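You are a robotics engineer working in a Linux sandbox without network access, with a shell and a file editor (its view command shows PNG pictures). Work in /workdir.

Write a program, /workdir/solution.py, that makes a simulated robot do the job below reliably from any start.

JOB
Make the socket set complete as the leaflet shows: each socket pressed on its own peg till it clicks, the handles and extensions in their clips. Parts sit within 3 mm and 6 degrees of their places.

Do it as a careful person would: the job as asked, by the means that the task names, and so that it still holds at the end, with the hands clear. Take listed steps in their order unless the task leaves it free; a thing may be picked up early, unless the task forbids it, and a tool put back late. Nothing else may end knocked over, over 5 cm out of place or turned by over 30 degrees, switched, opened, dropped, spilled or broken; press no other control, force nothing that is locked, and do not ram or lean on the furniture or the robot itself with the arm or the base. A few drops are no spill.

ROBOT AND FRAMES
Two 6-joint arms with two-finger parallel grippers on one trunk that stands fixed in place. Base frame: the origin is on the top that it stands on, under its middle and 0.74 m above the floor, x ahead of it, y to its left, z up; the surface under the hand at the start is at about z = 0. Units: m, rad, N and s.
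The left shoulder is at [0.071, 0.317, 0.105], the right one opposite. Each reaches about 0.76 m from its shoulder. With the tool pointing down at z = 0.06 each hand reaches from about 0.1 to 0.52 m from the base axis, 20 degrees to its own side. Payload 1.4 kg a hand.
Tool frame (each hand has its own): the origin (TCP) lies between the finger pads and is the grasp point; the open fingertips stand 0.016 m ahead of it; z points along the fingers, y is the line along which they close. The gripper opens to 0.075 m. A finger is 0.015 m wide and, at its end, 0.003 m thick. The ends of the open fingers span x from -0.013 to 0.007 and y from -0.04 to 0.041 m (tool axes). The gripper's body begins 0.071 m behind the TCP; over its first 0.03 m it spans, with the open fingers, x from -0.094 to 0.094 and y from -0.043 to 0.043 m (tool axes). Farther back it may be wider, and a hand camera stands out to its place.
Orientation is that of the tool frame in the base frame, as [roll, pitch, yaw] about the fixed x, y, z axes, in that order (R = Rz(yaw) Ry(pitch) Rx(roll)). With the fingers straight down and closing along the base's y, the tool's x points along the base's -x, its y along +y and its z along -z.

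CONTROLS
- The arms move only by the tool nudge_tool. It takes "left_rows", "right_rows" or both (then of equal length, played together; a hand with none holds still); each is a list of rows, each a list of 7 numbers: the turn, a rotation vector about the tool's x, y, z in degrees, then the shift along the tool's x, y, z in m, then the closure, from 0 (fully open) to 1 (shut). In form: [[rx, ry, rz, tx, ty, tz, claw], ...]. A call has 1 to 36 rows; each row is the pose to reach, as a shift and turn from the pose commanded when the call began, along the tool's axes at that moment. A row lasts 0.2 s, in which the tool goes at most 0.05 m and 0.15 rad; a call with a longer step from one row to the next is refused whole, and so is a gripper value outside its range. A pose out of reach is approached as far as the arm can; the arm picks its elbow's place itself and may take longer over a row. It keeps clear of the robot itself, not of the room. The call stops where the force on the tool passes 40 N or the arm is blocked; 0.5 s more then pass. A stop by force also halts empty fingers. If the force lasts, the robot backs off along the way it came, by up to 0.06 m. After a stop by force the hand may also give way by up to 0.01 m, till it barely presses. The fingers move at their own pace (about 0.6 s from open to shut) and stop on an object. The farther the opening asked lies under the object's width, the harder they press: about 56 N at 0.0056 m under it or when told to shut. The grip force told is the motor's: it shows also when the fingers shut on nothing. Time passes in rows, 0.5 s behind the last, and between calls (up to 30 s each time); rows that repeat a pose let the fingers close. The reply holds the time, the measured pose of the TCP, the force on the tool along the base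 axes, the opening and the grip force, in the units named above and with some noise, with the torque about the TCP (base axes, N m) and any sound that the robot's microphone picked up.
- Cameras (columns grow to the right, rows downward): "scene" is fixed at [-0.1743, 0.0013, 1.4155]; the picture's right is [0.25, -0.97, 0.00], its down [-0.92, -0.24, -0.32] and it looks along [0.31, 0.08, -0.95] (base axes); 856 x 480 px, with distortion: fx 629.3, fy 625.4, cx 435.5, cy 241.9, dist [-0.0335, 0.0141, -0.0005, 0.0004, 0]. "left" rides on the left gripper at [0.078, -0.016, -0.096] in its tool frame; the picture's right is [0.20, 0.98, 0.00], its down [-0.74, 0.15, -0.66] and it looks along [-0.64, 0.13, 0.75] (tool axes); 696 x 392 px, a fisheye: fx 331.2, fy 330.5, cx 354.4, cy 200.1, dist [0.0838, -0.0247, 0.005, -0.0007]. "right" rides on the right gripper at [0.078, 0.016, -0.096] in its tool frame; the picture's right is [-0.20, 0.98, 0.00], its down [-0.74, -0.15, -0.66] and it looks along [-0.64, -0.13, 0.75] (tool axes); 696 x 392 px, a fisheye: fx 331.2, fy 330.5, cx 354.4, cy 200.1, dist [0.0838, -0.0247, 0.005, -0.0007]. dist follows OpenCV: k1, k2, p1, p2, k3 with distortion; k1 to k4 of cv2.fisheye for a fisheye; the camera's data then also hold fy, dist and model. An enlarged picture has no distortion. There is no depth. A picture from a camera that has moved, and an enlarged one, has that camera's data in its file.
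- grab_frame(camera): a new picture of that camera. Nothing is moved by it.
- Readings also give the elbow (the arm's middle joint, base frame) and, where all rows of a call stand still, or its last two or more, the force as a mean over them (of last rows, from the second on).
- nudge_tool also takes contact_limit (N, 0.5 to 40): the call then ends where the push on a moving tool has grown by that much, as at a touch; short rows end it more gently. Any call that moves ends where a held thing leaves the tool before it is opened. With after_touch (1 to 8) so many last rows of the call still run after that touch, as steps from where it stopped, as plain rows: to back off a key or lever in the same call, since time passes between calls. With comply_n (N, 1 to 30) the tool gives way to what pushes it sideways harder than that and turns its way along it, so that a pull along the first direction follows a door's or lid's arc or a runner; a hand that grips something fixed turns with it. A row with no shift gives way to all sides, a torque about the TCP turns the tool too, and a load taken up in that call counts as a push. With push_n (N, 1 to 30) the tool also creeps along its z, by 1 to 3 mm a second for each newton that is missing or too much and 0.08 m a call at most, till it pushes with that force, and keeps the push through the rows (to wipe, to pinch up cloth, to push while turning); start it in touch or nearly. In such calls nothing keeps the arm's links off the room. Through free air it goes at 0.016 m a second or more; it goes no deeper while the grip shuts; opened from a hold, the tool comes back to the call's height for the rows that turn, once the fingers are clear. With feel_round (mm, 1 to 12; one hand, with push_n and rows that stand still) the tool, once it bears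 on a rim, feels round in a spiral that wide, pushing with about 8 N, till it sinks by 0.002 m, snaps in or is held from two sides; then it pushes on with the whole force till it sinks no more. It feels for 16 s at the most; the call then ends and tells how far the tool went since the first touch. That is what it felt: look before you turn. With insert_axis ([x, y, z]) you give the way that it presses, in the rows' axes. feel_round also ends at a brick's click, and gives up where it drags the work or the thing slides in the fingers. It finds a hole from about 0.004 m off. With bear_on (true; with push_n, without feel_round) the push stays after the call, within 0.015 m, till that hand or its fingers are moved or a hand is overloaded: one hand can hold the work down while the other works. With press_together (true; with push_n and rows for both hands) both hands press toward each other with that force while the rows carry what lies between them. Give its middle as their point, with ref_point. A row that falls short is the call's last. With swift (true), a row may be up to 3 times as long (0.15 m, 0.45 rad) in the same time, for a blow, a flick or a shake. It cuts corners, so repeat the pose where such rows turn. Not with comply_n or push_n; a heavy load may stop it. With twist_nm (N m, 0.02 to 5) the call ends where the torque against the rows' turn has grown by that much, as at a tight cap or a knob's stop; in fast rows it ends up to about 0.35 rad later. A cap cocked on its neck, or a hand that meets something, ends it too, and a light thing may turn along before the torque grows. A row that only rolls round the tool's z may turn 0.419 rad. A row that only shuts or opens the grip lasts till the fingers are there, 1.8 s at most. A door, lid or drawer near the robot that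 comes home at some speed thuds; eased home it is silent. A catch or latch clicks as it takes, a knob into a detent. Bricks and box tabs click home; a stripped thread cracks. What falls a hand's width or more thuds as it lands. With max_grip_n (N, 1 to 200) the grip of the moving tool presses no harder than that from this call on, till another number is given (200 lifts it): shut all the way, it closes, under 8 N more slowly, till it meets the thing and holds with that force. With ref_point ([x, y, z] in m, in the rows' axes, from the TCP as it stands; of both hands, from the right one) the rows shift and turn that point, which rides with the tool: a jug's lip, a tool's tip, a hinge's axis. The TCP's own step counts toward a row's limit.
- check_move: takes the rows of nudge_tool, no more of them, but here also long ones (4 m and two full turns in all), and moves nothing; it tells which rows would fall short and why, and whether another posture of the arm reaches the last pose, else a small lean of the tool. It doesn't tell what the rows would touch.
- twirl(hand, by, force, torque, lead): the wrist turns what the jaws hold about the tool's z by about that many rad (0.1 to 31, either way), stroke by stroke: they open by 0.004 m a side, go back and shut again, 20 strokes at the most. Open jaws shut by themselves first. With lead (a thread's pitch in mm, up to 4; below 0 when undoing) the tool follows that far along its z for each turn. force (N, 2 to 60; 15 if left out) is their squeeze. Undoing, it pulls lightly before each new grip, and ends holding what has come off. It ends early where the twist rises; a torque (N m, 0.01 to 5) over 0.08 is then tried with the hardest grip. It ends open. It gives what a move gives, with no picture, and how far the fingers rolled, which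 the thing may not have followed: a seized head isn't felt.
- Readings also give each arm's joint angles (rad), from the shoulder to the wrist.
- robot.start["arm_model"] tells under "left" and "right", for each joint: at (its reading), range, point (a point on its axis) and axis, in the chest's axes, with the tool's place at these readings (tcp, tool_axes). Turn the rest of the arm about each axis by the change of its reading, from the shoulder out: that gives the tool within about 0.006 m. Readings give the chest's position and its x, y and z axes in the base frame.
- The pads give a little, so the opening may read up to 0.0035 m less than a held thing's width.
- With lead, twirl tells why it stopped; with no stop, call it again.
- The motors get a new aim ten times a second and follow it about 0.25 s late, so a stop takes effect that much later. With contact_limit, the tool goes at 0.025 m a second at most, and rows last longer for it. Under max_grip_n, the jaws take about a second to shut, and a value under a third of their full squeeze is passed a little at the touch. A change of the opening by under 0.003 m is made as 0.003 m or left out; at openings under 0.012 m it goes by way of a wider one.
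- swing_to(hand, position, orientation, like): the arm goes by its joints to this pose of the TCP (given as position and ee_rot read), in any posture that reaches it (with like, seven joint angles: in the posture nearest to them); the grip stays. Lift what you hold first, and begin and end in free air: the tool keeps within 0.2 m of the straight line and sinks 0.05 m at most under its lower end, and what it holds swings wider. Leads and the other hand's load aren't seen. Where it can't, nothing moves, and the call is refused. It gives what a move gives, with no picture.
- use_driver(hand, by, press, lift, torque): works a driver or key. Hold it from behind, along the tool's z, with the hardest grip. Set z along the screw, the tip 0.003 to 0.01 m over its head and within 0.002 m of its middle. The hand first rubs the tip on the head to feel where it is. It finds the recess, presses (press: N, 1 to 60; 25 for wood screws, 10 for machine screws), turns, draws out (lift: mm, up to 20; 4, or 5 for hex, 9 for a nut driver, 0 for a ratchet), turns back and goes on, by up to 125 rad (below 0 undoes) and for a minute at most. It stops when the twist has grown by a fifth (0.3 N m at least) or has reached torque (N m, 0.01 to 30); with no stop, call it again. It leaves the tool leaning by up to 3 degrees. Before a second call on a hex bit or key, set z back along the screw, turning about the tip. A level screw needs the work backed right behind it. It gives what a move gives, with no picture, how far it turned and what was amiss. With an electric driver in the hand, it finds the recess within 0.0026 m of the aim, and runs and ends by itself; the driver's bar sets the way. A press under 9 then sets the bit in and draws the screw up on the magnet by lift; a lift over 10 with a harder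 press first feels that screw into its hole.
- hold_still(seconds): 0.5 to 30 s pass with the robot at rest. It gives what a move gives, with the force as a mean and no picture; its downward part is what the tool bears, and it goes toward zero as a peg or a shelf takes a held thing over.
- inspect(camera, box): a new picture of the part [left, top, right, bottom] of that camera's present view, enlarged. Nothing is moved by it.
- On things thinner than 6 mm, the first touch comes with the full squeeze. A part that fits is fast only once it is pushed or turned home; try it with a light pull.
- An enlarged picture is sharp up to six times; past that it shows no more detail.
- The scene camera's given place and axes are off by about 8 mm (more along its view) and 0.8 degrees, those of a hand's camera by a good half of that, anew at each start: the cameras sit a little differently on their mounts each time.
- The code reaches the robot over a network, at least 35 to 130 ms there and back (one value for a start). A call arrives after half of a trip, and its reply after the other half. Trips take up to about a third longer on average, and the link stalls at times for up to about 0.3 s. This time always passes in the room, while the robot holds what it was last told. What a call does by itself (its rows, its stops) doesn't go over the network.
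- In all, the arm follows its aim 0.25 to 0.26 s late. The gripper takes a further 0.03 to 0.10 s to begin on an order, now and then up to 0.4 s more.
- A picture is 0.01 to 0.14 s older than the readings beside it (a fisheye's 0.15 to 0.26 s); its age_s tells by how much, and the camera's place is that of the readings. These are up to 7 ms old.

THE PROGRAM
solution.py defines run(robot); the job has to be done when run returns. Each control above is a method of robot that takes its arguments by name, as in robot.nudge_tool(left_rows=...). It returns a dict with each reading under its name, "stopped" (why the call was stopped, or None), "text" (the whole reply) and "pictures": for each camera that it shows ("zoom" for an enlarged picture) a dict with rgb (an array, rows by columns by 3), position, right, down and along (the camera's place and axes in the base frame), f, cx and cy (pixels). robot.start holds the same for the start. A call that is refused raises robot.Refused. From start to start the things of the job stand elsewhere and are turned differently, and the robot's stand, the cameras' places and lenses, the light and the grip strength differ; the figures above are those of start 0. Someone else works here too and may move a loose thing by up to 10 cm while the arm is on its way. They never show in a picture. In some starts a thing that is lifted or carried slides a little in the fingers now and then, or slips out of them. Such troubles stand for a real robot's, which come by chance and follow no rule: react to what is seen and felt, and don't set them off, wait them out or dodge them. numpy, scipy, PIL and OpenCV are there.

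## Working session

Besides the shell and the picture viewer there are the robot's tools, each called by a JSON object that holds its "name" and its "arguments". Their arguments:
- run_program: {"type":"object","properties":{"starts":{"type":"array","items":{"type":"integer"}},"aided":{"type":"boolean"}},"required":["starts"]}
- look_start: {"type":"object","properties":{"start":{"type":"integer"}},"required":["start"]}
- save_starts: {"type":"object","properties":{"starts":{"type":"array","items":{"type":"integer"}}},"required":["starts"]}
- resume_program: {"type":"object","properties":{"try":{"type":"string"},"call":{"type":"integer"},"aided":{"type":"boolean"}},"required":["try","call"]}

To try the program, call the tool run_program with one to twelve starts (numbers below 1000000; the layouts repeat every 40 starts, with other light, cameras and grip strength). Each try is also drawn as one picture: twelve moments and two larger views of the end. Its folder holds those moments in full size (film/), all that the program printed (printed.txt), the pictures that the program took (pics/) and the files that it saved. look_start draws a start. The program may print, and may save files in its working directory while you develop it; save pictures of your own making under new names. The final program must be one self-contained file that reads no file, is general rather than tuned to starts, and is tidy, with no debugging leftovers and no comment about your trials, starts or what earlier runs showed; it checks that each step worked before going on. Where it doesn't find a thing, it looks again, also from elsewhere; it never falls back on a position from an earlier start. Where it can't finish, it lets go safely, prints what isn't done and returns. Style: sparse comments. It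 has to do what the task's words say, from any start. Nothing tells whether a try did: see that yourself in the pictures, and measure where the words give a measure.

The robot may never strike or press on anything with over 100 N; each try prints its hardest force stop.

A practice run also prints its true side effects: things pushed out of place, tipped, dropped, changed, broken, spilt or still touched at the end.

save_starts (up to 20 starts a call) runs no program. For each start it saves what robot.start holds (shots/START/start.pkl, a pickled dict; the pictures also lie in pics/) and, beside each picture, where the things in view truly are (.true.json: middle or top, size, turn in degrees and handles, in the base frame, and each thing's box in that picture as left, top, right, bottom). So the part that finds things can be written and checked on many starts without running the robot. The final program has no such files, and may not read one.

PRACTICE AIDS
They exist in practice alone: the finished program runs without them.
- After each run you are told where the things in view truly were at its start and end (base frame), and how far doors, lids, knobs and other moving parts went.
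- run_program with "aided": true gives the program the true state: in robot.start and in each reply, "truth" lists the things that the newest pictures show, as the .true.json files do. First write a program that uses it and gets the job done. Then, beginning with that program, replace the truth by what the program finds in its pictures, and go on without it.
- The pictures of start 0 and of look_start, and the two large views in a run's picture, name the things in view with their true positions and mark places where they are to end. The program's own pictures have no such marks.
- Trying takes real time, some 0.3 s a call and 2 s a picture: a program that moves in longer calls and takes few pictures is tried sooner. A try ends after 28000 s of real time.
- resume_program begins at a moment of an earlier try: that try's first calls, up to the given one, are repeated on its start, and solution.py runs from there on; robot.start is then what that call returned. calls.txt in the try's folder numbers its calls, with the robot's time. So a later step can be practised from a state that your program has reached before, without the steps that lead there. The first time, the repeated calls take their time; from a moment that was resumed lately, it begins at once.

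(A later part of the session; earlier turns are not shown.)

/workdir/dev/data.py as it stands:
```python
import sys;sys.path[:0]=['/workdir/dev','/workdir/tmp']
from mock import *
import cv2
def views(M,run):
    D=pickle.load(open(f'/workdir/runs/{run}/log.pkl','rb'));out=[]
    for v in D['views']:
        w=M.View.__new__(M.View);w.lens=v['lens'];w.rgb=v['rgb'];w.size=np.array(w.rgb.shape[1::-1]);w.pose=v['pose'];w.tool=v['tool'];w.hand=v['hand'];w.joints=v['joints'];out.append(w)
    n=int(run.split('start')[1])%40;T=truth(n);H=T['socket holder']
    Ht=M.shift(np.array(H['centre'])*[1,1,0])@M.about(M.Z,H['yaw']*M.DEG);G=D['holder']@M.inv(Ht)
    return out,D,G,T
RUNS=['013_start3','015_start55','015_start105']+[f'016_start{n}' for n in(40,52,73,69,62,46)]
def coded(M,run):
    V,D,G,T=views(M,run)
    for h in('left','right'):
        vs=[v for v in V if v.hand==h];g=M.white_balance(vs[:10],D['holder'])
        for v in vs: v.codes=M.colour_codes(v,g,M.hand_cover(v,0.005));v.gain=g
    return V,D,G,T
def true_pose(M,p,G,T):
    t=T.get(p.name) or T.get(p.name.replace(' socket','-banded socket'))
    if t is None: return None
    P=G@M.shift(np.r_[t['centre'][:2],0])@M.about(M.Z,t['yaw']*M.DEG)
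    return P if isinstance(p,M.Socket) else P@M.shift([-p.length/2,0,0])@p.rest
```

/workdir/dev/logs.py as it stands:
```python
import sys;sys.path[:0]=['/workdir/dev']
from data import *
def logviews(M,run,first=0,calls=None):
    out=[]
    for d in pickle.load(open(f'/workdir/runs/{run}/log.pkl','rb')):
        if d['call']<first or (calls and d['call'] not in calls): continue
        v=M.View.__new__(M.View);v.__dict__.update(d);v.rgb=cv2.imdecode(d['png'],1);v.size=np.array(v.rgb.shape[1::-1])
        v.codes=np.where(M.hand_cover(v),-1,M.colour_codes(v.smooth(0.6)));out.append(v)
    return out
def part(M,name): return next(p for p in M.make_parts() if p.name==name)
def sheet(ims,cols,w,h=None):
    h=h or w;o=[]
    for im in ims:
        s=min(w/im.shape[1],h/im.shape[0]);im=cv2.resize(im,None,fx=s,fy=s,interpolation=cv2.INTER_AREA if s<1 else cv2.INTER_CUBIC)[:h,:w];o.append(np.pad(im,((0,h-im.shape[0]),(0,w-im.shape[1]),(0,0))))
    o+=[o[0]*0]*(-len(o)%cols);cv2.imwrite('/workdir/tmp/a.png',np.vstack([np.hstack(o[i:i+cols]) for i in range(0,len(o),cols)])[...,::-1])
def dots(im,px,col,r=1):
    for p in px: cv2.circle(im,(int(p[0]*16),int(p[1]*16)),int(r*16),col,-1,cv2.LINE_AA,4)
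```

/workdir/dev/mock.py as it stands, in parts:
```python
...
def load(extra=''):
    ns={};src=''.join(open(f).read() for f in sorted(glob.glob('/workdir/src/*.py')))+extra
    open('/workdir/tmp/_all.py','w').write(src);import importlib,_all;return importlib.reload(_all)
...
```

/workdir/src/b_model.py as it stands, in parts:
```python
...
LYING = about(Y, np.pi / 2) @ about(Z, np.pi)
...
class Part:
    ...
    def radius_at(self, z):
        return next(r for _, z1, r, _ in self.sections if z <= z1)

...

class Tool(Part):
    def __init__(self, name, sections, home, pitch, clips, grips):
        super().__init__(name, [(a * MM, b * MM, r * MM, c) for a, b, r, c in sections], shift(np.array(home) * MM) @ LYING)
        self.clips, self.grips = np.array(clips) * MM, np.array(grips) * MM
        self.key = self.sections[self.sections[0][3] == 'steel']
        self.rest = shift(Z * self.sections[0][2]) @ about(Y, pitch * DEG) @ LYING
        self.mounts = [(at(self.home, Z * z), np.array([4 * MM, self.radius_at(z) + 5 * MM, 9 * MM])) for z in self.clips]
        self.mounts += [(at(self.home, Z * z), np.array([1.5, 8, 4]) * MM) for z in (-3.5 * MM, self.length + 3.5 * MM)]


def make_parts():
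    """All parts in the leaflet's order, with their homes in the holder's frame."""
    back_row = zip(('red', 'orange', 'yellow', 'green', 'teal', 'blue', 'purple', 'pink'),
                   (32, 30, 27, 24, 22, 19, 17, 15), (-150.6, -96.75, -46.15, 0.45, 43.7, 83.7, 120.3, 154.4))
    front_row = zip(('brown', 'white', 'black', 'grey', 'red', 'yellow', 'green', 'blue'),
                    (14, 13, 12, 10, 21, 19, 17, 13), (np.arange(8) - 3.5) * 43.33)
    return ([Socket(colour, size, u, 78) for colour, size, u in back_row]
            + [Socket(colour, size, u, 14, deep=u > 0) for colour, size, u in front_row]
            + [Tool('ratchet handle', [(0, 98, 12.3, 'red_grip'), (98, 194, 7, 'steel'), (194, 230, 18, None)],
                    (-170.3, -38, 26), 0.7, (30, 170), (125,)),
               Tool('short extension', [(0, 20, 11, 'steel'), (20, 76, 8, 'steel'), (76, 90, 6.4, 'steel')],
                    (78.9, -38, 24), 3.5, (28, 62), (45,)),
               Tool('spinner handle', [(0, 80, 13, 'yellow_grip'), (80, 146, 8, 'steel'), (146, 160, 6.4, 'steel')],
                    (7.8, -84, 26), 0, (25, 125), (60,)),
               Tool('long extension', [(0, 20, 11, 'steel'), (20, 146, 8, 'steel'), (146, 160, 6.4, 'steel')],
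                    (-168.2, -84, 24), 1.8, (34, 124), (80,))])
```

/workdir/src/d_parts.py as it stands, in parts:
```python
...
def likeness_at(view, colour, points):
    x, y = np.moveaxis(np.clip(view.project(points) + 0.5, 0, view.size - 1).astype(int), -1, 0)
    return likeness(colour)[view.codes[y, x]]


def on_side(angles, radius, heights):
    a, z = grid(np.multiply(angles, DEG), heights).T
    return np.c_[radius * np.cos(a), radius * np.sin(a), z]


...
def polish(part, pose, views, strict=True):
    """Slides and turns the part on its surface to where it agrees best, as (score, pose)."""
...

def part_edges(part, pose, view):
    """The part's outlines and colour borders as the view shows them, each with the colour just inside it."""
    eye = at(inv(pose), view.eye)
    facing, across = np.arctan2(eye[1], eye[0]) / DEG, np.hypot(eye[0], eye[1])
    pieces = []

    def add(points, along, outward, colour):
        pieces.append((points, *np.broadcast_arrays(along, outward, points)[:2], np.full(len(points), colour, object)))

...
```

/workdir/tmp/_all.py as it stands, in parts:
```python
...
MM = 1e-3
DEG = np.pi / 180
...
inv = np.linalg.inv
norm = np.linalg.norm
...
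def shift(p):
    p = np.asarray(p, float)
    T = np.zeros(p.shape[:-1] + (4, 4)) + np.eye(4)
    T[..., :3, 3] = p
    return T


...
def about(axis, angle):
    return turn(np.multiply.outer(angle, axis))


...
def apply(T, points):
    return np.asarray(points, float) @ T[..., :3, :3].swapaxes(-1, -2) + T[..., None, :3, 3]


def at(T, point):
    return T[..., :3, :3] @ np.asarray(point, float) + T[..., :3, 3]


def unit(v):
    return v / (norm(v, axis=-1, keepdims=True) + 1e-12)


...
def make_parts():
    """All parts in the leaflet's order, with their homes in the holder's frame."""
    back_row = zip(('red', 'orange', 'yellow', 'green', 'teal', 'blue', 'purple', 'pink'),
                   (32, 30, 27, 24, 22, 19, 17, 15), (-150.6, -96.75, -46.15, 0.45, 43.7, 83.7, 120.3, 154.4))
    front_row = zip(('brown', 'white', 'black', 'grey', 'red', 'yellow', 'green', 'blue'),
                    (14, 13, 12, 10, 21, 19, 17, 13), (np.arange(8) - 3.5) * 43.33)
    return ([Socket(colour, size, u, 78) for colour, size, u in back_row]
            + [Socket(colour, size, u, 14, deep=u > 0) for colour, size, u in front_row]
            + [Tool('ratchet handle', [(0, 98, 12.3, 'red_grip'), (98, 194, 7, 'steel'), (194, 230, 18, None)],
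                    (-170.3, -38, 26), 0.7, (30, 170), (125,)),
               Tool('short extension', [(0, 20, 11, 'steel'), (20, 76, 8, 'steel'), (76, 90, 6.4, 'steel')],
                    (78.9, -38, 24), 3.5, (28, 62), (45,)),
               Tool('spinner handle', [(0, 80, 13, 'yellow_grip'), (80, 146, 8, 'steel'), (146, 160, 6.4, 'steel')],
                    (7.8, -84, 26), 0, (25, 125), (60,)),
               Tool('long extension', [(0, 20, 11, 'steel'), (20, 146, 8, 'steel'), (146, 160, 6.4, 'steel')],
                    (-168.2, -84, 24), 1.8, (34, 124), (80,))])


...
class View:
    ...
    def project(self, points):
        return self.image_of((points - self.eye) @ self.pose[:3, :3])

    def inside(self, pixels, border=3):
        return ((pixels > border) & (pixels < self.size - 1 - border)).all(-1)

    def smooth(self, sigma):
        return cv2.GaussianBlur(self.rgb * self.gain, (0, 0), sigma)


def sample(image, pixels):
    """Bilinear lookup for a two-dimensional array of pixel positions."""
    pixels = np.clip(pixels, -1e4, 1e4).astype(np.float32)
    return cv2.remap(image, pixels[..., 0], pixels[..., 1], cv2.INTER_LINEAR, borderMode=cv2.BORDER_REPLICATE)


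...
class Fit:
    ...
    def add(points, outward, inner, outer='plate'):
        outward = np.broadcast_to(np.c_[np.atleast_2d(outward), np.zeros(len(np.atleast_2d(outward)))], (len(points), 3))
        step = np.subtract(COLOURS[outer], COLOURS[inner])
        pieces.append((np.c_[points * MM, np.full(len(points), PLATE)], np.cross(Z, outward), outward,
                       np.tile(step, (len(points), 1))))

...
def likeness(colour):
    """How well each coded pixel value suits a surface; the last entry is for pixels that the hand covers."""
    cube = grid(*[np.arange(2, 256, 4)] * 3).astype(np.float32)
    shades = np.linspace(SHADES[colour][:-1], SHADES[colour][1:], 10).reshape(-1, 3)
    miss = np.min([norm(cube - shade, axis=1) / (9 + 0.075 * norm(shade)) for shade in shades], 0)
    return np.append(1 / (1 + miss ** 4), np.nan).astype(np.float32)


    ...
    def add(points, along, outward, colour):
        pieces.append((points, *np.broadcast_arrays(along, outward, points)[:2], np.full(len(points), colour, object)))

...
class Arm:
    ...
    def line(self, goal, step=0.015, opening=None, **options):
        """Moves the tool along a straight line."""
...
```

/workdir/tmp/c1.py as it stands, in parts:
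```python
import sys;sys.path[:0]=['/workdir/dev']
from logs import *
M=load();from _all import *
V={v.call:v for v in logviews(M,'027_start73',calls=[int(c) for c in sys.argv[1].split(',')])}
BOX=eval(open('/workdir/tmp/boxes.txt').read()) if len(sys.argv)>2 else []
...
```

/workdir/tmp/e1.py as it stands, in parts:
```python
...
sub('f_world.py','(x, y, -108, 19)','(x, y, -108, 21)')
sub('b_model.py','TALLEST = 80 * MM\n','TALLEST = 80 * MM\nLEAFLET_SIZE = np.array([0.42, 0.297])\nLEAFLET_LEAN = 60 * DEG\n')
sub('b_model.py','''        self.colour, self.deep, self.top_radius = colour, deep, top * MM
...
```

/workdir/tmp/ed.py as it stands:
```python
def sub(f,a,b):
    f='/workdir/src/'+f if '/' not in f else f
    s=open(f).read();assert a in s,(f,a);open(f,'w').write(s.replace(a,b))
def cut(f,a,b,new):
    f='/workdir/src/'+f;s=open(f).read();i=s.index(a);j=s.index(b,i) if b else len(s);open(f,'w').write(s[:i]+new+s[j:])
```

View /workdir/tmp/a.png

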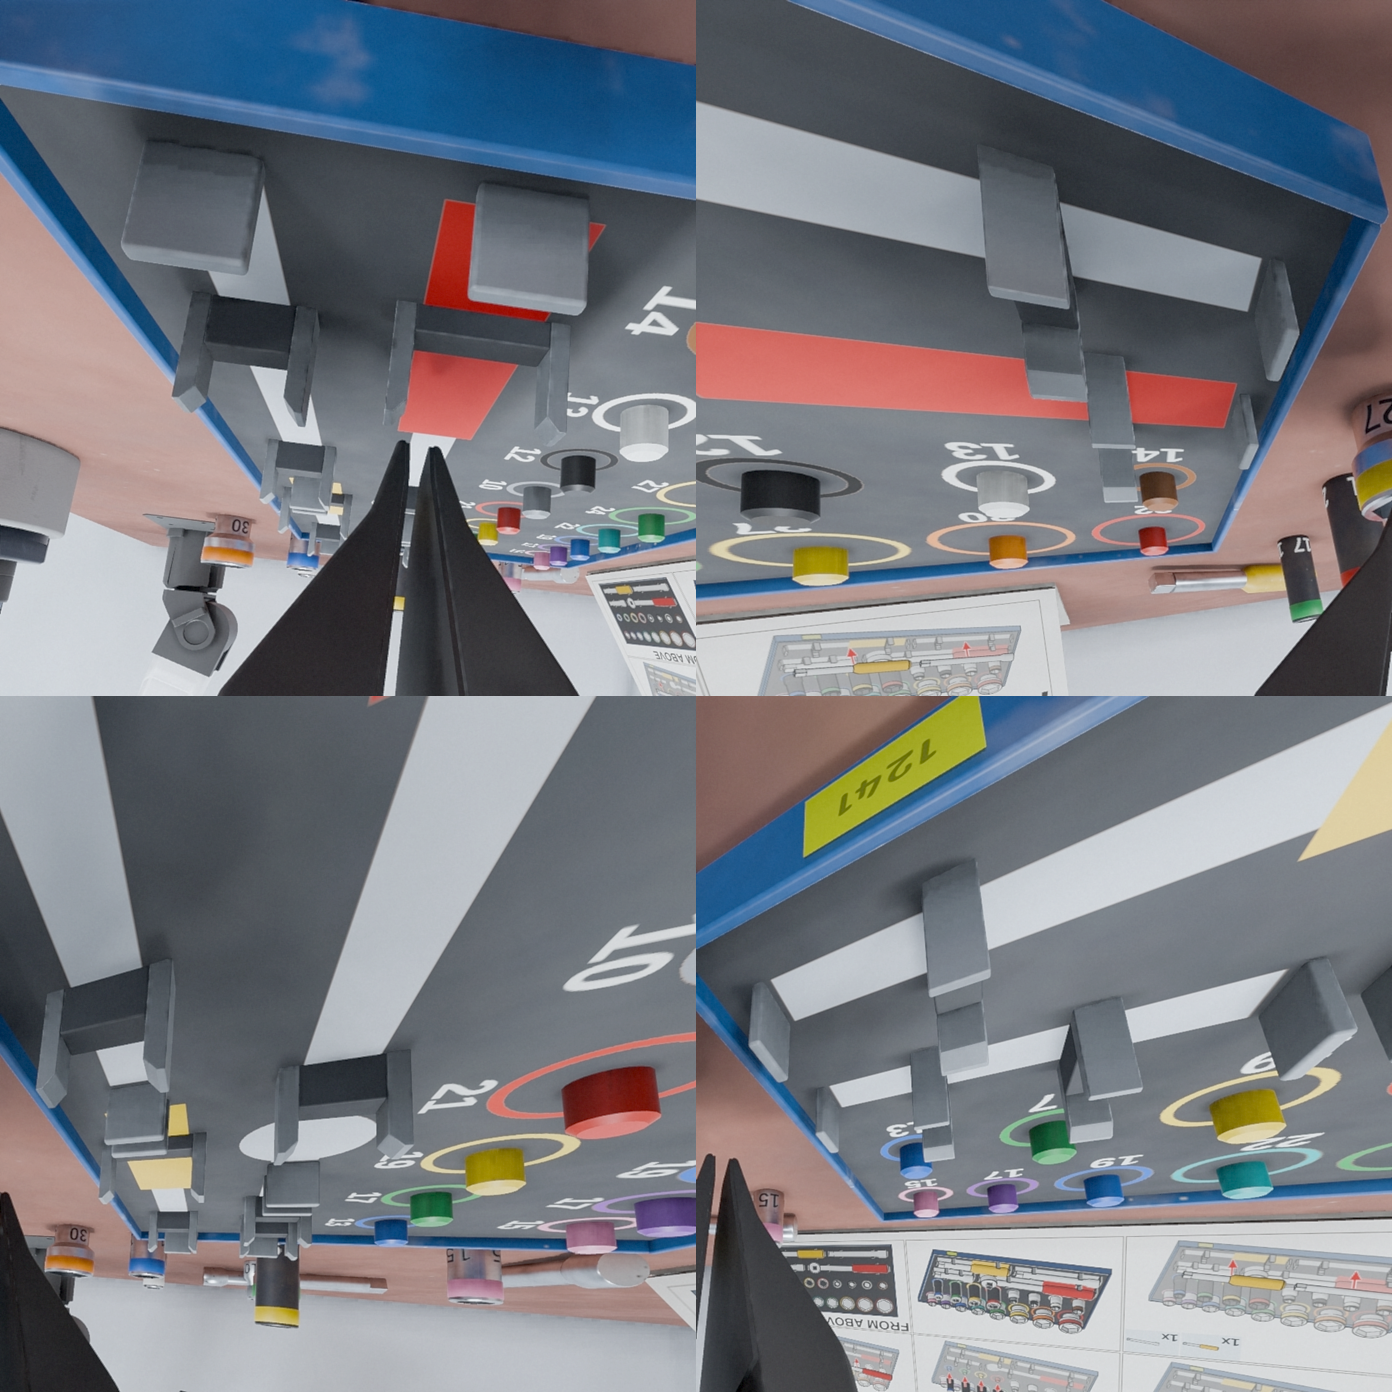

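```bash
cd /workdir && cat > tmp/c2.py <<'E'
import sys;sys.path[:0]=['/workdir/dev']
from logs import *
M=load();from _all import *
V={v.call:v for v in logviews(M,'027_start73')}
def ray(c,p):
    v=V[c];T=inv(v.holder)@v.pose;l=v.lens
    return T[:3,3]/MM,T[:3,:3]@np.array([(p[0]-l['cx'])/l['f'],(p[1]-l['cy'])/l['f'],1])
def on(c,p,k,val):
    e,d=ray(c,p);return (e+d*(val-e[k])/d[k]).round(1)
def base(name,c,pts,k,tops,off=(0,0)):
    B=[on(c,np.subtract(p,off),2,12) for p in pts];val=np.mean([b[k] for b in B])
    print(name,[b[:2].tolist() for b in B],'tops',[on(c,np.subtract(p,off),k,val).tolist() for p in tops])
base('rat stop',117,[(479,183),(590,197)],0,[(469,288),(587,303)])
base('long stop',117,[(146,140),(264,155)],0,[(122,243),(249,262)])
base('rat clip1',117,[(396,298),(417,301),(552,322),(569,324)],0,[(384,424),(406,400),(560,437),(537,413),(414,333),(549,350)])
base('long clip1',117,[(190,291),(211,294),(297,306),(319,310)],0,[(172,396),(206,372),(304,416),(285,388),(208,328),(294,338)])
o=(696,0)
base('long clip1 side',120,[(977,146),(1057,167)],1,[(989,291),(1068,303)],o)
base('rat clip1 side',120,[(1085,353),(1127,358)],1,[(1090,443),(1135,447)],o)
o=(0,696)
base('long clip2',123,[(46,993),(66,988),(148,966),(174,959)],0,[(37,1092),(58,1070),(168,1074),(144,1053),(62,1022),(146,1001)],o)
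base('rat clip2',123,[(281,1068),(301,1066),(386,1052),(411,1050)],0,[(276,1157),(297,1137),(411,1151),(387,1131),(300,1101),(386,1090)],o)
base('stop long r',123,[(110,1090),(168,1085)],0,[(106,1140),(168,1136)],o)
base('stop rat r',123,[(266,1165),(319,1161)],0,[(265,1208),(319,1205)],o)
o=(696,696)
base('spin clip2',138,[(922,880),(977,859)],1,[(929,995),(990,975)],o)
base('short clip1',138,[(1072,1009),(1122,997)],1,[(1091,1099),(1142,1090)],o)
base('short clip2',138,[(911,1054),(946,1046)],1,[(917,1131),(949,1126)],o)
base('short stop l',138,[(1305,960),(1327,957)],1,[(1342,1035),(1357,1028)],o)
base('spin stop r',138,[(751,985),(767,981)],1,[(749,1042),(764,1042)],o)
E
python tmp/c2.py; python tmp/c1.py 126,143,148,153
```

```text
rat stop [[-172.6, -45.8], [-173.3, -29.9]] tops [[-173.0, -46.0, 28.8], [-173.0, -29.7, 28.4]]
long stop [[-170.6, -92.0], [-171.3, -75.8]] tops [[-171.0, -91.8, 28.4], [-171.0, -75.4, 28.4]]
rat clip1 [[-142.8, -55.4], [-142.8, -51.3], [-142.4, -24.0], [-142.6, -20.5]] tops [[-142.6, -55.0, 37.9], [-142.6, -51.4, 32.6], [-142.6, -21.4, 36.0], [-142.6, -26.1, 31.7], [-142.7, -51.2, 18.7], [-142.6, -24.4, 18.3]]
long clip1 [[-135.0, -97.0], [-135.0, -92.8], [-135.1, -75.4], [-134.8, -70.9]] tops [[-135.0, -96.5, 34.8], [-135.0, -91.0, 28.9], [-135.0, -70.8, 35.4], [-135.0, -75.3, 30.1], [-135.0, -92.2, 19.5], [-135.0, -75.1, 19.1]]
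long clip1 side [[-128.5, -96.6], [-137.1, -97.2]] tops [[-128.7, -96.9, 35.4], [-136.6, -96.9, 35.2]]
rat clip1 side [[-136.4, -55.6], [-144.4, -55.7]] tops [[-135.4, -55.6, 34.4], [-143.6, -55.6, 35.1]]
long clip2 [[-47.6, -96.6], [-47.4, -92.1], [-47.2, -75.8], [-47.1, -71.2]] tops [[-47.3, -96.0, 35.4], [-47.3, -91.9, 31.2], [-47.3, -70.9, 35.9], [-47.3, -75.2, 30.8], [-47.3, -92.2, 20.0], [-47.3, -75.6, 19.8]]
rat clip2 [[-4.9, -49.4], [-4.5, -45.4], [-5.3, -30.0], [-4.7, -25.7]] tops [[-4.9, -50.1, 35.7], [-4.9, -46.0, 30.8], [-4.9, -26.3, 36.0], [-4.8, -30.0, 31.0], [-4.8, -45.5, 21.5], [-4.8, -30.0, 21.1]]
stop long r [[-6.2, -91.4], [-4.5, -75.6]] tops [[-5.3, -91.4, 27.6], [-5.3, -74.6, 28.0]]
stop rat r [[61.5, -45.8], [60.0, -29.9]] tops [[60.8, -45.9, 29.5], [60.8, -29.7, 28.5]]
spin clip2 [[135.9, -97.0], [128.1, -96.1]] tops [[136.2, -96.6, 35.5], [128.4, -96.6, 35.6]]
short clip1 [[110.5, -51.0], [102.3, -50.4]] tops [[110.2, -50.7, 35.2], [102.6, -50.7, 35.1]]
short clip2 [[143.8, -50.5], [135.4, -49.8]] tops [[143.4, -50.2, 35.5], [136.3, -50.2, 35.6]]
short stop l [[76.9, -46.6], [74.1, -45.8]] tops [[76.0, -46.2, 28.9], [74.3, -46.2, 28.1]]
spin stop r [[171.6, -92.0], [167.9, -91.3]] tops [[171.3, -91.6, 27.4], [167.5, -91.6, 28.9]]
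126 [696 696]
143 [696 696]
148 [696 696]
153 [696 696]
```

View /workdir/tmp/a.png

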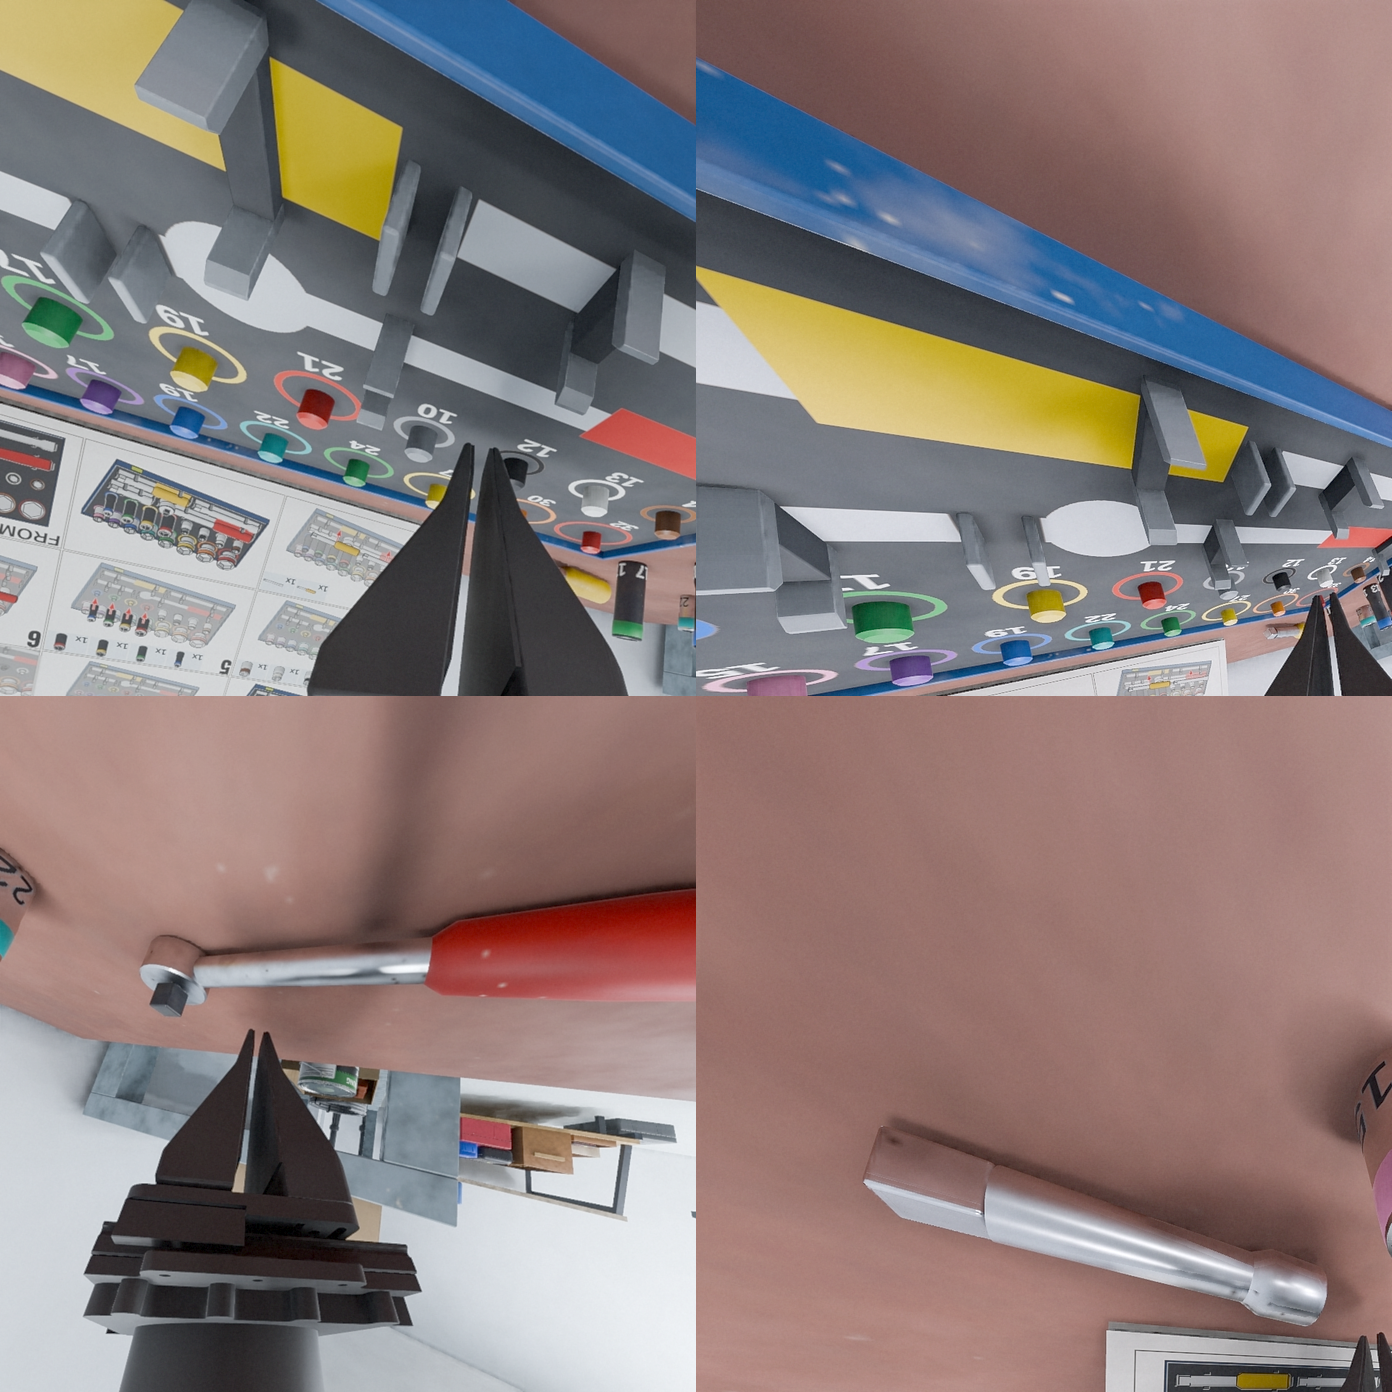

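```bash
cd /workdir && cat > tmp/c3.py <<'E'
import sys;sys.path[:0]=['/workdir/dev']
from logs import *
M=load();from _all import *
A=logviews(M,'027_start73');V={v.call:v for v in A}
PROF={'ratchet handle':[(0,10),(3,12.3),(93,12.3),(98,9),(98,7),(194,7)],'short extension':[(0,11),(20,11),(24,8),(76,8),(76,6.4),(90,6.4)],
'spinner handle':[(0,13),(80,13),(80,8),(146,8),(146,6.4),(160,6.4)],'long extension':[(0,11),(20,11),(24,8),(146,8),(146,6.4),(160,6.4)]}
ims=[]
for c,name in ((148,'ratchet handle'),(153,'short extension'),(158,'spinner handle'),(163,'long extension')):
    p=part(M,name);v=V[c];T=v.parts[name][0]
    # rectify onto the plane through the axis that faces the camera
    e=at(inv(T),v.eye);n=unit(np.cross(Z,e));s=5
    z,r=np.meshgrid(np.arange(-20,255,1/s),np.arange(-24,24,1/s))
    im=sample(v.rgb,v.project(apply(T,(z[...,None]*Z+r[...,None]*n)*MM)))
    if v.size[0] and name=='ratchet handle':
        w=V[c-1];im=np.where(v.inside(v.project(apply(T,(z[...,None]*Z+r[...,None]*n)*MM)))[...,None],im,sample(w.rgb,w.project(apply(T,(z[...,None]*Z+r[...,None]*n)*MM))))
    im=np.ascontiguousarray(im)
    for k in range(-20,255,10): cv2.line(im,((k+20)*s,0),((k+20)*s,14),(255,255,0),1);cv2.putText(im,str(k),((k+20)*s+2,26),0,.4,(255,255,0),1)
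    for sg in(-1,1): cv2.polylines(im,[np.int32([((a+20)*s,(24+sg*b)*s) for a,b in PROF[name]])],False,(0,255,255),1)
    print(name,(e/MM).round(0));ims.append(im)
cv2.imwrite('tmp/a.png',np.vstack(ims)[...,::-1])
E
python tmp/c3.py
```

```text
ratchet handle [ 71.  87. 111.]
short extension [70. 86. 45.]
spinner handle [83. 96. 80.]
long extension [ 71. -86.  77.]
```

View /workdir/tmp/a.png

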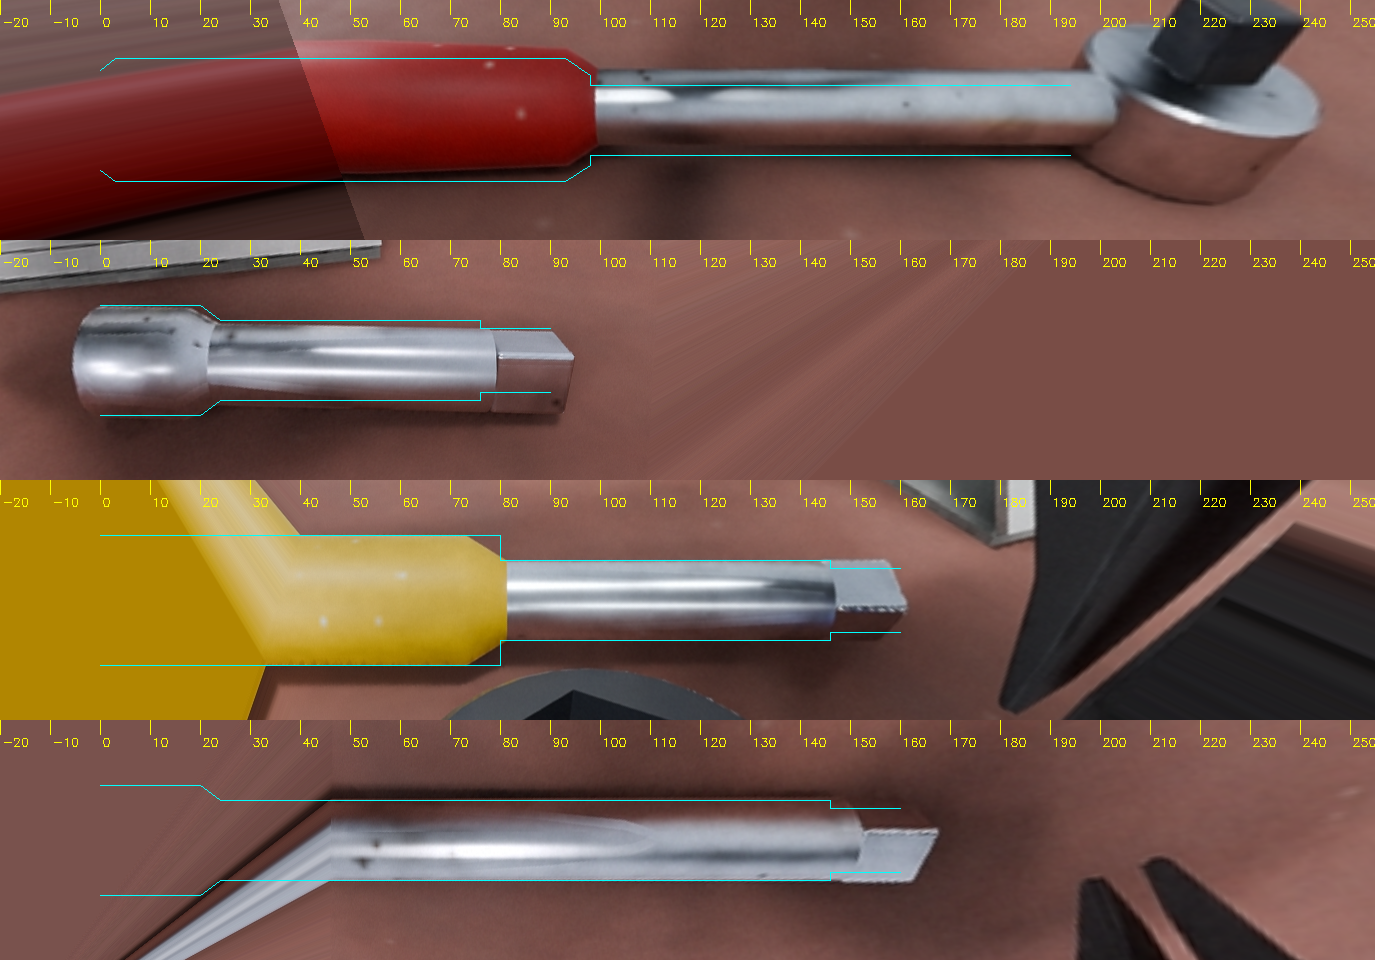

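```bash
cd /workdir && python - <<'E'
import sys;sys.path.insert(0,'tmp')
from ed import *
cut('b_model.py',"class Tool(Part):","def make_parts",'''class Tool(Part):
    """Borders are where its leading colour ends, as (direction, corners of the profile)."""

    def __init__(self, name, sections, home, pitch, clips, grips, borders):
        super().__init__(name, [(a * MM, b * MM, r * MM, c) for a, b, r, c in sections], shift(np.r_[home, 28] * MM) @ LYING)
        self.clips, self.grips = np.array(clips) * MM, np.array(grips) * MM
        self.borders = [(way, np.array(corners) * MM) for way, corners in borders]
        self.key = self.sections[self.sections[0][3] == 'steel']
        self.rest = shift(Z * self.sections[0][2]) @ about(Y, pitch * DEG) @ LYING
        self.mounts = [(at(self.home, Z * z) - Z * 5 * MM, np.array([4 * MM, self.radius_at(z) + 4.7 * MM, 12 * MM])) for z in self.clips]
        self.mounts += [(at(self.home, Z * z) - Z * 8 * MM, np.array([1.5, 8, 8]) * MM) for z in (-3.3 * MM, self.length + 3.3 * MM)]


''')
cut('b_model.py',"            + [Tool('ratchet","\n\n\n" if False else "(34, 124), (80,))])",'''            + [Tool('ratchet handle', [(0, 98, 12.7, 'red_grip'), (98, 194, 7.5, 'steel'), (194, 230, 18, None)],
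                    (-170.3, -38), 0.7, (30, 170), (122,), [(1, [(93, 11.8), (98.3, 8)])]),
               Tool('short extension', [(0, 20, 11, 'steel'), (20, 76, 8, 'steel'), (76, 90, 6.4, 'steel')],
                    (78.9, -38), 3.0, (27.5, 61), (42, 44, 46), [(-1, [(0, 10.5)]), (1, [(90, 6.4)])]),
               Tool('spinner handle', [(0, 80, 13, 'yellow_grip'), (80, 146, 8, 'steel'), (146, 160, 6.4, 'steel')],
                    (7.8, -84), 2.3, (25, 124.5), (62,), [(1, [(73, 13), (80.3, 8)])]),
               Tool('long extension', [(0, 20, 11, 'steel'), (20, 146, 8, 'steel'), (146, 160, 6.4, 'steel')],
                    (-168.2, -84), 1.7, (35, 125), (80,), [(-1, [(0, 10.5)]), (1, [(160, 6.4)])])])''')
sub('b_model.py',"(34, 124), (80,))])","")
sub('d_parts.py',"def part_edges(",'''def slide_along(part, pose, view):
    """Slides a lying tool along its axis to where its borders show, as (score, pose)."""
    eye = at(inv(pose), view.eye)
    facing = np.arctan2(eye[1], eye[0] + 0.5 * norm(eye[:2])) / DEG
    moves = np.arange(-14, 14, 0.25) * MM
    poses = pose @ shift(np.outer(moves, Z))
    score, total = 0 * moves, 0.1
    for way, corners in part.borders:
        z, r = max(corners, key=lambda c: way * (c[0] - eye[2]) / (norm(eye[:2]) - c[1]))
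        within, beyond = (likeness_at(view, part.key[3], apply(poses, on_side(
            facing + np.linspace(-20, 20, 5), r, z + side * way * np.arange(0.25, 5, 0.25) * MM))) for side in (-1, 1))
        seen = np.isfinite(within + beyond)
        weight = seen[abs(moves) < 5 * MM].mean() ** 2 * unit(eye - Z * z)[0] ** 4
        score += weight * np.nansum(within - beyond, 1) / np.maximum(seen.sum(1), 0.4 * seen.shape[1])
        total += weight
    return score.max() / total, poses[score.argmax()]


def part_edges(''')
E
tail -12 src/b_model.py; cat dev/data.py; cat > tmp/t9.py <<'E'
import sys;sys.path[:0]=['/workdir/dev']
from logs import *
M=load();from _all import *
for run,c,name in (('026_start73',115,'ratchet handle'),('026_start73',141,'short extension')):
    v=logviews(M,run,calls=[c])[0];p=part(M,name);T=v.parts[name][0]
    s,P=polish(p,T,[v],False);s2,Q=slide_along(p,P,v);print(name,s,((inv(T)@P)[:3,3]/MM).round(1),s2,((inv(T)@Q)[:3,3]/MM).round(1))
for v in logviews(M,'027_start73',145):
    for p in make_parts()[16:]:
        T=v.parts[p.name][0];s2,Q=slide_along(p,T,v)
        if s2>.2: print(v.call,v.zoom,p.name,round(s2,2),((inv(T)@Q)[2,3]/MM).round(1))
E
python tmp/t9.py
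```

```text
    return ([Socket(colour, size, u, 78) for colour, size, u in back_row]
            + [Socket(colour, size, u, 14, deep=u > 0) for colour, size, u in front_row]
            + [Tool('ratchet handle', [(0, 98, 12.7, 'red_grip'), (98, 194, 7.5, 'steel'), (194, 230, 18, None)],
                    (-170.3, -38), 0.7, (30, 170), (122,), [(1, [(93, 11.8), (98.3, 8)])]),
               Tool('short extension', [(0, 20, 11, 'steel'), (20, 76, 8, 'steel'), (76, 90, 6.4, 'steel')],
                    (78.9, -38), 3.0, (27.5, 61), (42, 44, 46), [(-1, [(0, 10.5)]), (1, [(90, 6.4)])]),
               Tool('spinner handle', [(0, 80, 13, 'yellow_grip'), (80, 146, 8, 'steel'), (146, 160, 6.4, 'steel')],
                    (7.8, -84), 2.3, (25, 124.5), (62,), [(1, [(73, 13), (80.3, 8)])]),
               Tool('long extension', [(0, 20, 11, 'steel'), (20, 146, 8, 'steel'), (146, 160, 6.4, 'steel')],
                    (-168.2, -84), 1.7, (35, 125), (80,), [(-1, [(0, 10.5)]), (1, [(160, 6.4)])])])


import sys;sys.path[:0]=['/workdir/dev','/workdir/tmp']
from mock import *
import cv2
def views(M,run):
    D=pickle.load(open(f'/workdir/runs/{run}/log.pkl','rb'));out=[]
    for v in D['views']:
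        w=M.View.__new__(M.View);w.lens=v['lens'];w.rgb=v['rgb'];w.size=np.array(w.rgb.shape[1::-1]);w.pose=v['pose'];w.tool=v['tool'];w.hand=v['hand'];w.joints=v['joints'];out.append(w)
    n=int(run.split('start')[1])%40;T=truth(n);H=T['socket holder']
    Ht=M.shift(np.array(H['centre'])*[1,1,0])@M.about(M.Z,H['yaw']*M.DEG);G=D['holder']@M.inv(Ht)
    return out,D,G,T
RUNS=['013_start3','015_start55','015_start105']+[f'016_start{n}' for n in(40,52,73,69,62,46)]
def coded(M,run):
    V,D,G,T=views(M,run)
    for h in('left','right'):
        vs=[v for v in V if v.hand==h];g=M.white_balance(vs[:10],D['holder'])
        for v in vs: v.codes=M.colour_codes(v,g,M.hand_cover(v,0.005));v.gain=g
    return V,D,G,T
def true_pose(M,p,G,T):
    t=T.get(p.name) or T.get(p.name.replace(' socket','-banded socket'))
    if t is None: return None
    P=G@M.shift(np.r_[t['centre'][:2],0])@M.about(M.Z,t['yaw']*M.DEG)
    return P if isinstance(p,M.Socket) else P@M.shift([-p.length/2,0,0])@p.rest
ratchet handle 0.7451762533209099 [ 0.  -2.3  3.7] 0.2649370805622889 [ 0.  -2.4  2.5]
short extension 0.8543406776938895 [-0.1 -1.1 -1.9] 0.7960166254075052 [-0.1 -1.1 -2.2]
147 False ratchet handle 0.36 1.5
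148 True ratchet handle 0.49 1.0
152 False short extension 0.31 0.0
153 True short extension 0.48 0.0
157 False spinner handle 0.61 1.0
158 True spinner handle 0.63 0.8
162 False short extension 0.31 -2.0
162 False long extension 0.37 0.5
163 True long extension 0.39 1.3
```

```bash
cd /workdir && cat > tmp/t9.py <<'E'
import sys;sys.path[:0]=['/workdir/dev']
from logs import *
M=load();from _all import *
ims=[]
for run,c,name in (('026_start73',115,'ratchet handle'),('026_start73',141,'short extension'),('027_start73',147,'ratchet handle'),('027_start73',162,'long extension')):
    v=logviews(M,run,calls=[c])[0];p=part(M,name);T=v.parts[name][0]
    s,P=polish(p,T,[v],False);s2,Q=slide_along(p,P,v);print(name,s,((inv(T)@P)[:3,3]/MM).round(1),s2,((inv(T)@Q)[:3,3]/MM).round(1))
    z,r=p.borders[-1][1][-1];px=v.project(at(Q,[r,0,z])).astype(int);L=np.nan_to_num(likeness(p.key[3])[v.codes])
    for im in (v.rgb,np.uint8(np.dstack([L]*3)*255)):
        im=np.pad(im,((40,40),(40,40),(0,0)))[px[1]:px[1]+80,px[0]:px[0]+80];im=cv2.resize(im,None,fx=4,fy=4,interpolation=0)
        dots(im,(v.project(apply(Q,on_side(np.linspace(-40,40,5),r,[z])))-px+40.5)*4,(0,255,255),2);ims.append(im)
sheet(ims,4,320)
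E
python tmp/t9.py
```

```text
ratchet handle 0.7451762533209099 [ 0.  -2.3  3.7] 0.2649370805622889 [ 0.  -2.4  2.5]
short extension 0.8543406776938895 [-0.1 -1.1 -1.9] 0.7960166254075052 [-0.1 -1.1 -2.2]
ratchet handle 0.6905099620130516 [0.  1.8 1.3] 0.29080784432384116 [0.  1.8 1.1]
long extension 0.8075809586769712 [ 0.1 -0.7  3.6] 0.3641606985226057 [ 0.1 -0.7  0.8]
```

View /workdir/tmp/a.png

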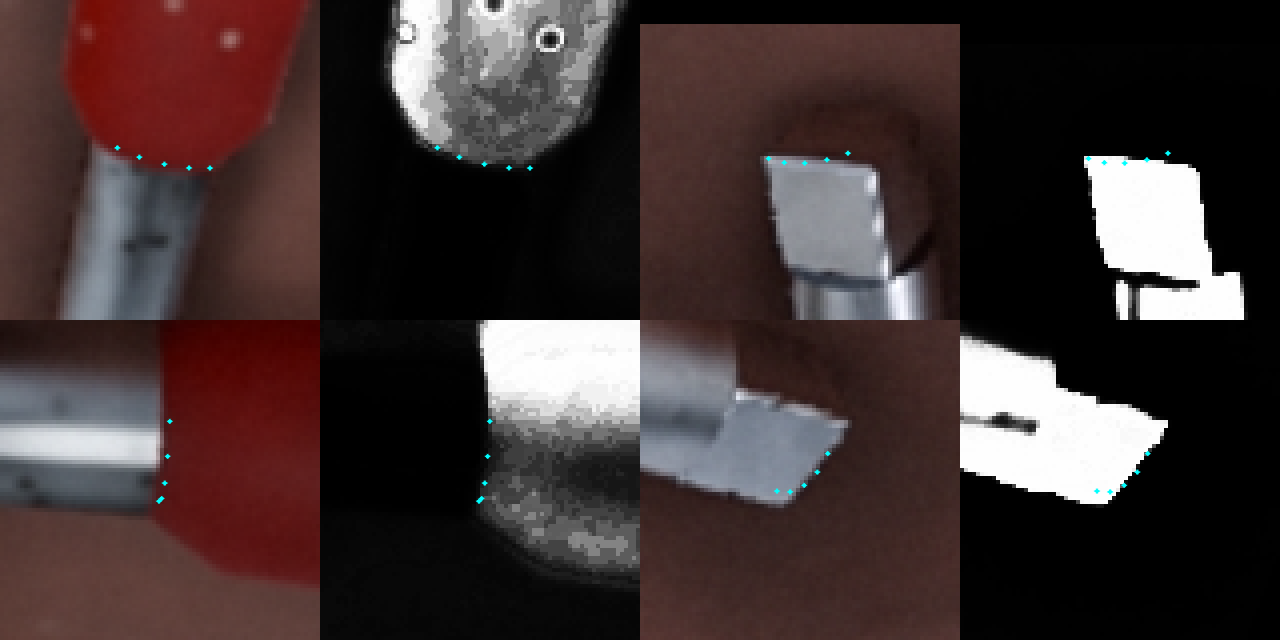

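```bash
cd /workdir && cat > tmp/c4.py <<'E'
exec(open('/workdir/tmp/c2.py').read().split("base('rat stop'")[0])
# scan colours along a ray family: report where blue starts and ends, on planes z = 0, 12, 16
for c,p0,d in ((116,(-185,-60),(1,0)),(119,(-130,-112),(0,1)),(125,(0,-112),(0,1)),(137,(120,-112),(0,1)),(137,(185,-70),(-1,0)),(119,(-185,-70),(1,0)),(120,(-185,-80),(1,0)),(138,(185,-60),(-1,0)),(120,(-120,112),(0,-1)),(117,(-185,-60),(1,0)),(120,(-130,-112),(0,1))):
    v=V[c];t=np.arange(-30,25,0.1);P=np.c_[np.add(p0,np.outer(t,d)),0*t+12]*MM
    px=v.project(apply(v.holder,P));col=sample(v.smooth(.6),px[None])[0];b=(col[:,2]-col[:,0])/(col.sum(1)+20)>0.12
    k=np.flatnonzero(b&v.inside(px))
    if not len(k): continue
    e=at(inv(v.holder),v.eye)/MM;j=int(d[0]==0)
    print(c,p0,'eye',e[j].round(),[[round(float(e[j]+(P[i,j]/MM-e[j])*(z-e[2])/(12-e[2])),1) for z in(0,12,16)] for i in(k[0],k[-1])],col[k].mean(0).round())
E
python tmp/c4.py
```

```text
137 (185, -70) eye 133.0 [[197.1, 188.2, 185.2], [191.5, 183.4, 180.7]] [13. 28. 49.]
119 (-185, -70) eye -140.0 [[-195.3, -187.8, -185.3], [-187.5, -181.1, -179.0]] [12. 27. 49.]
120 (-185, -80) eye -140.0 [[-195.2, -187.7, -185.2], [-187.7, -181.2, -179.0]] [18. 40. 70.]
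138 (185, -60) eye 133.0 [[196.0, 187.3, 184.4], [190.0, 182.1, 179.5]] [ 37.  76. 121.]
120 (-120, 112) eye -159.0 [[172.3, 127.5, 112.6], [146.6, 105.3, 91.5]] [ 24.  61. 103.]
117 (-185, -60) eye -235.0 [[-183.5, -192.0, -194.8], [-163.6, -175.4, -179.3]] [ 14.  62. 114.]
120 (-130, -112) eye -159.0 [[-104.5, -111.8, -114.2], [-97.7, -105.9, -108.6]] [ 33.  70. 116.]
```

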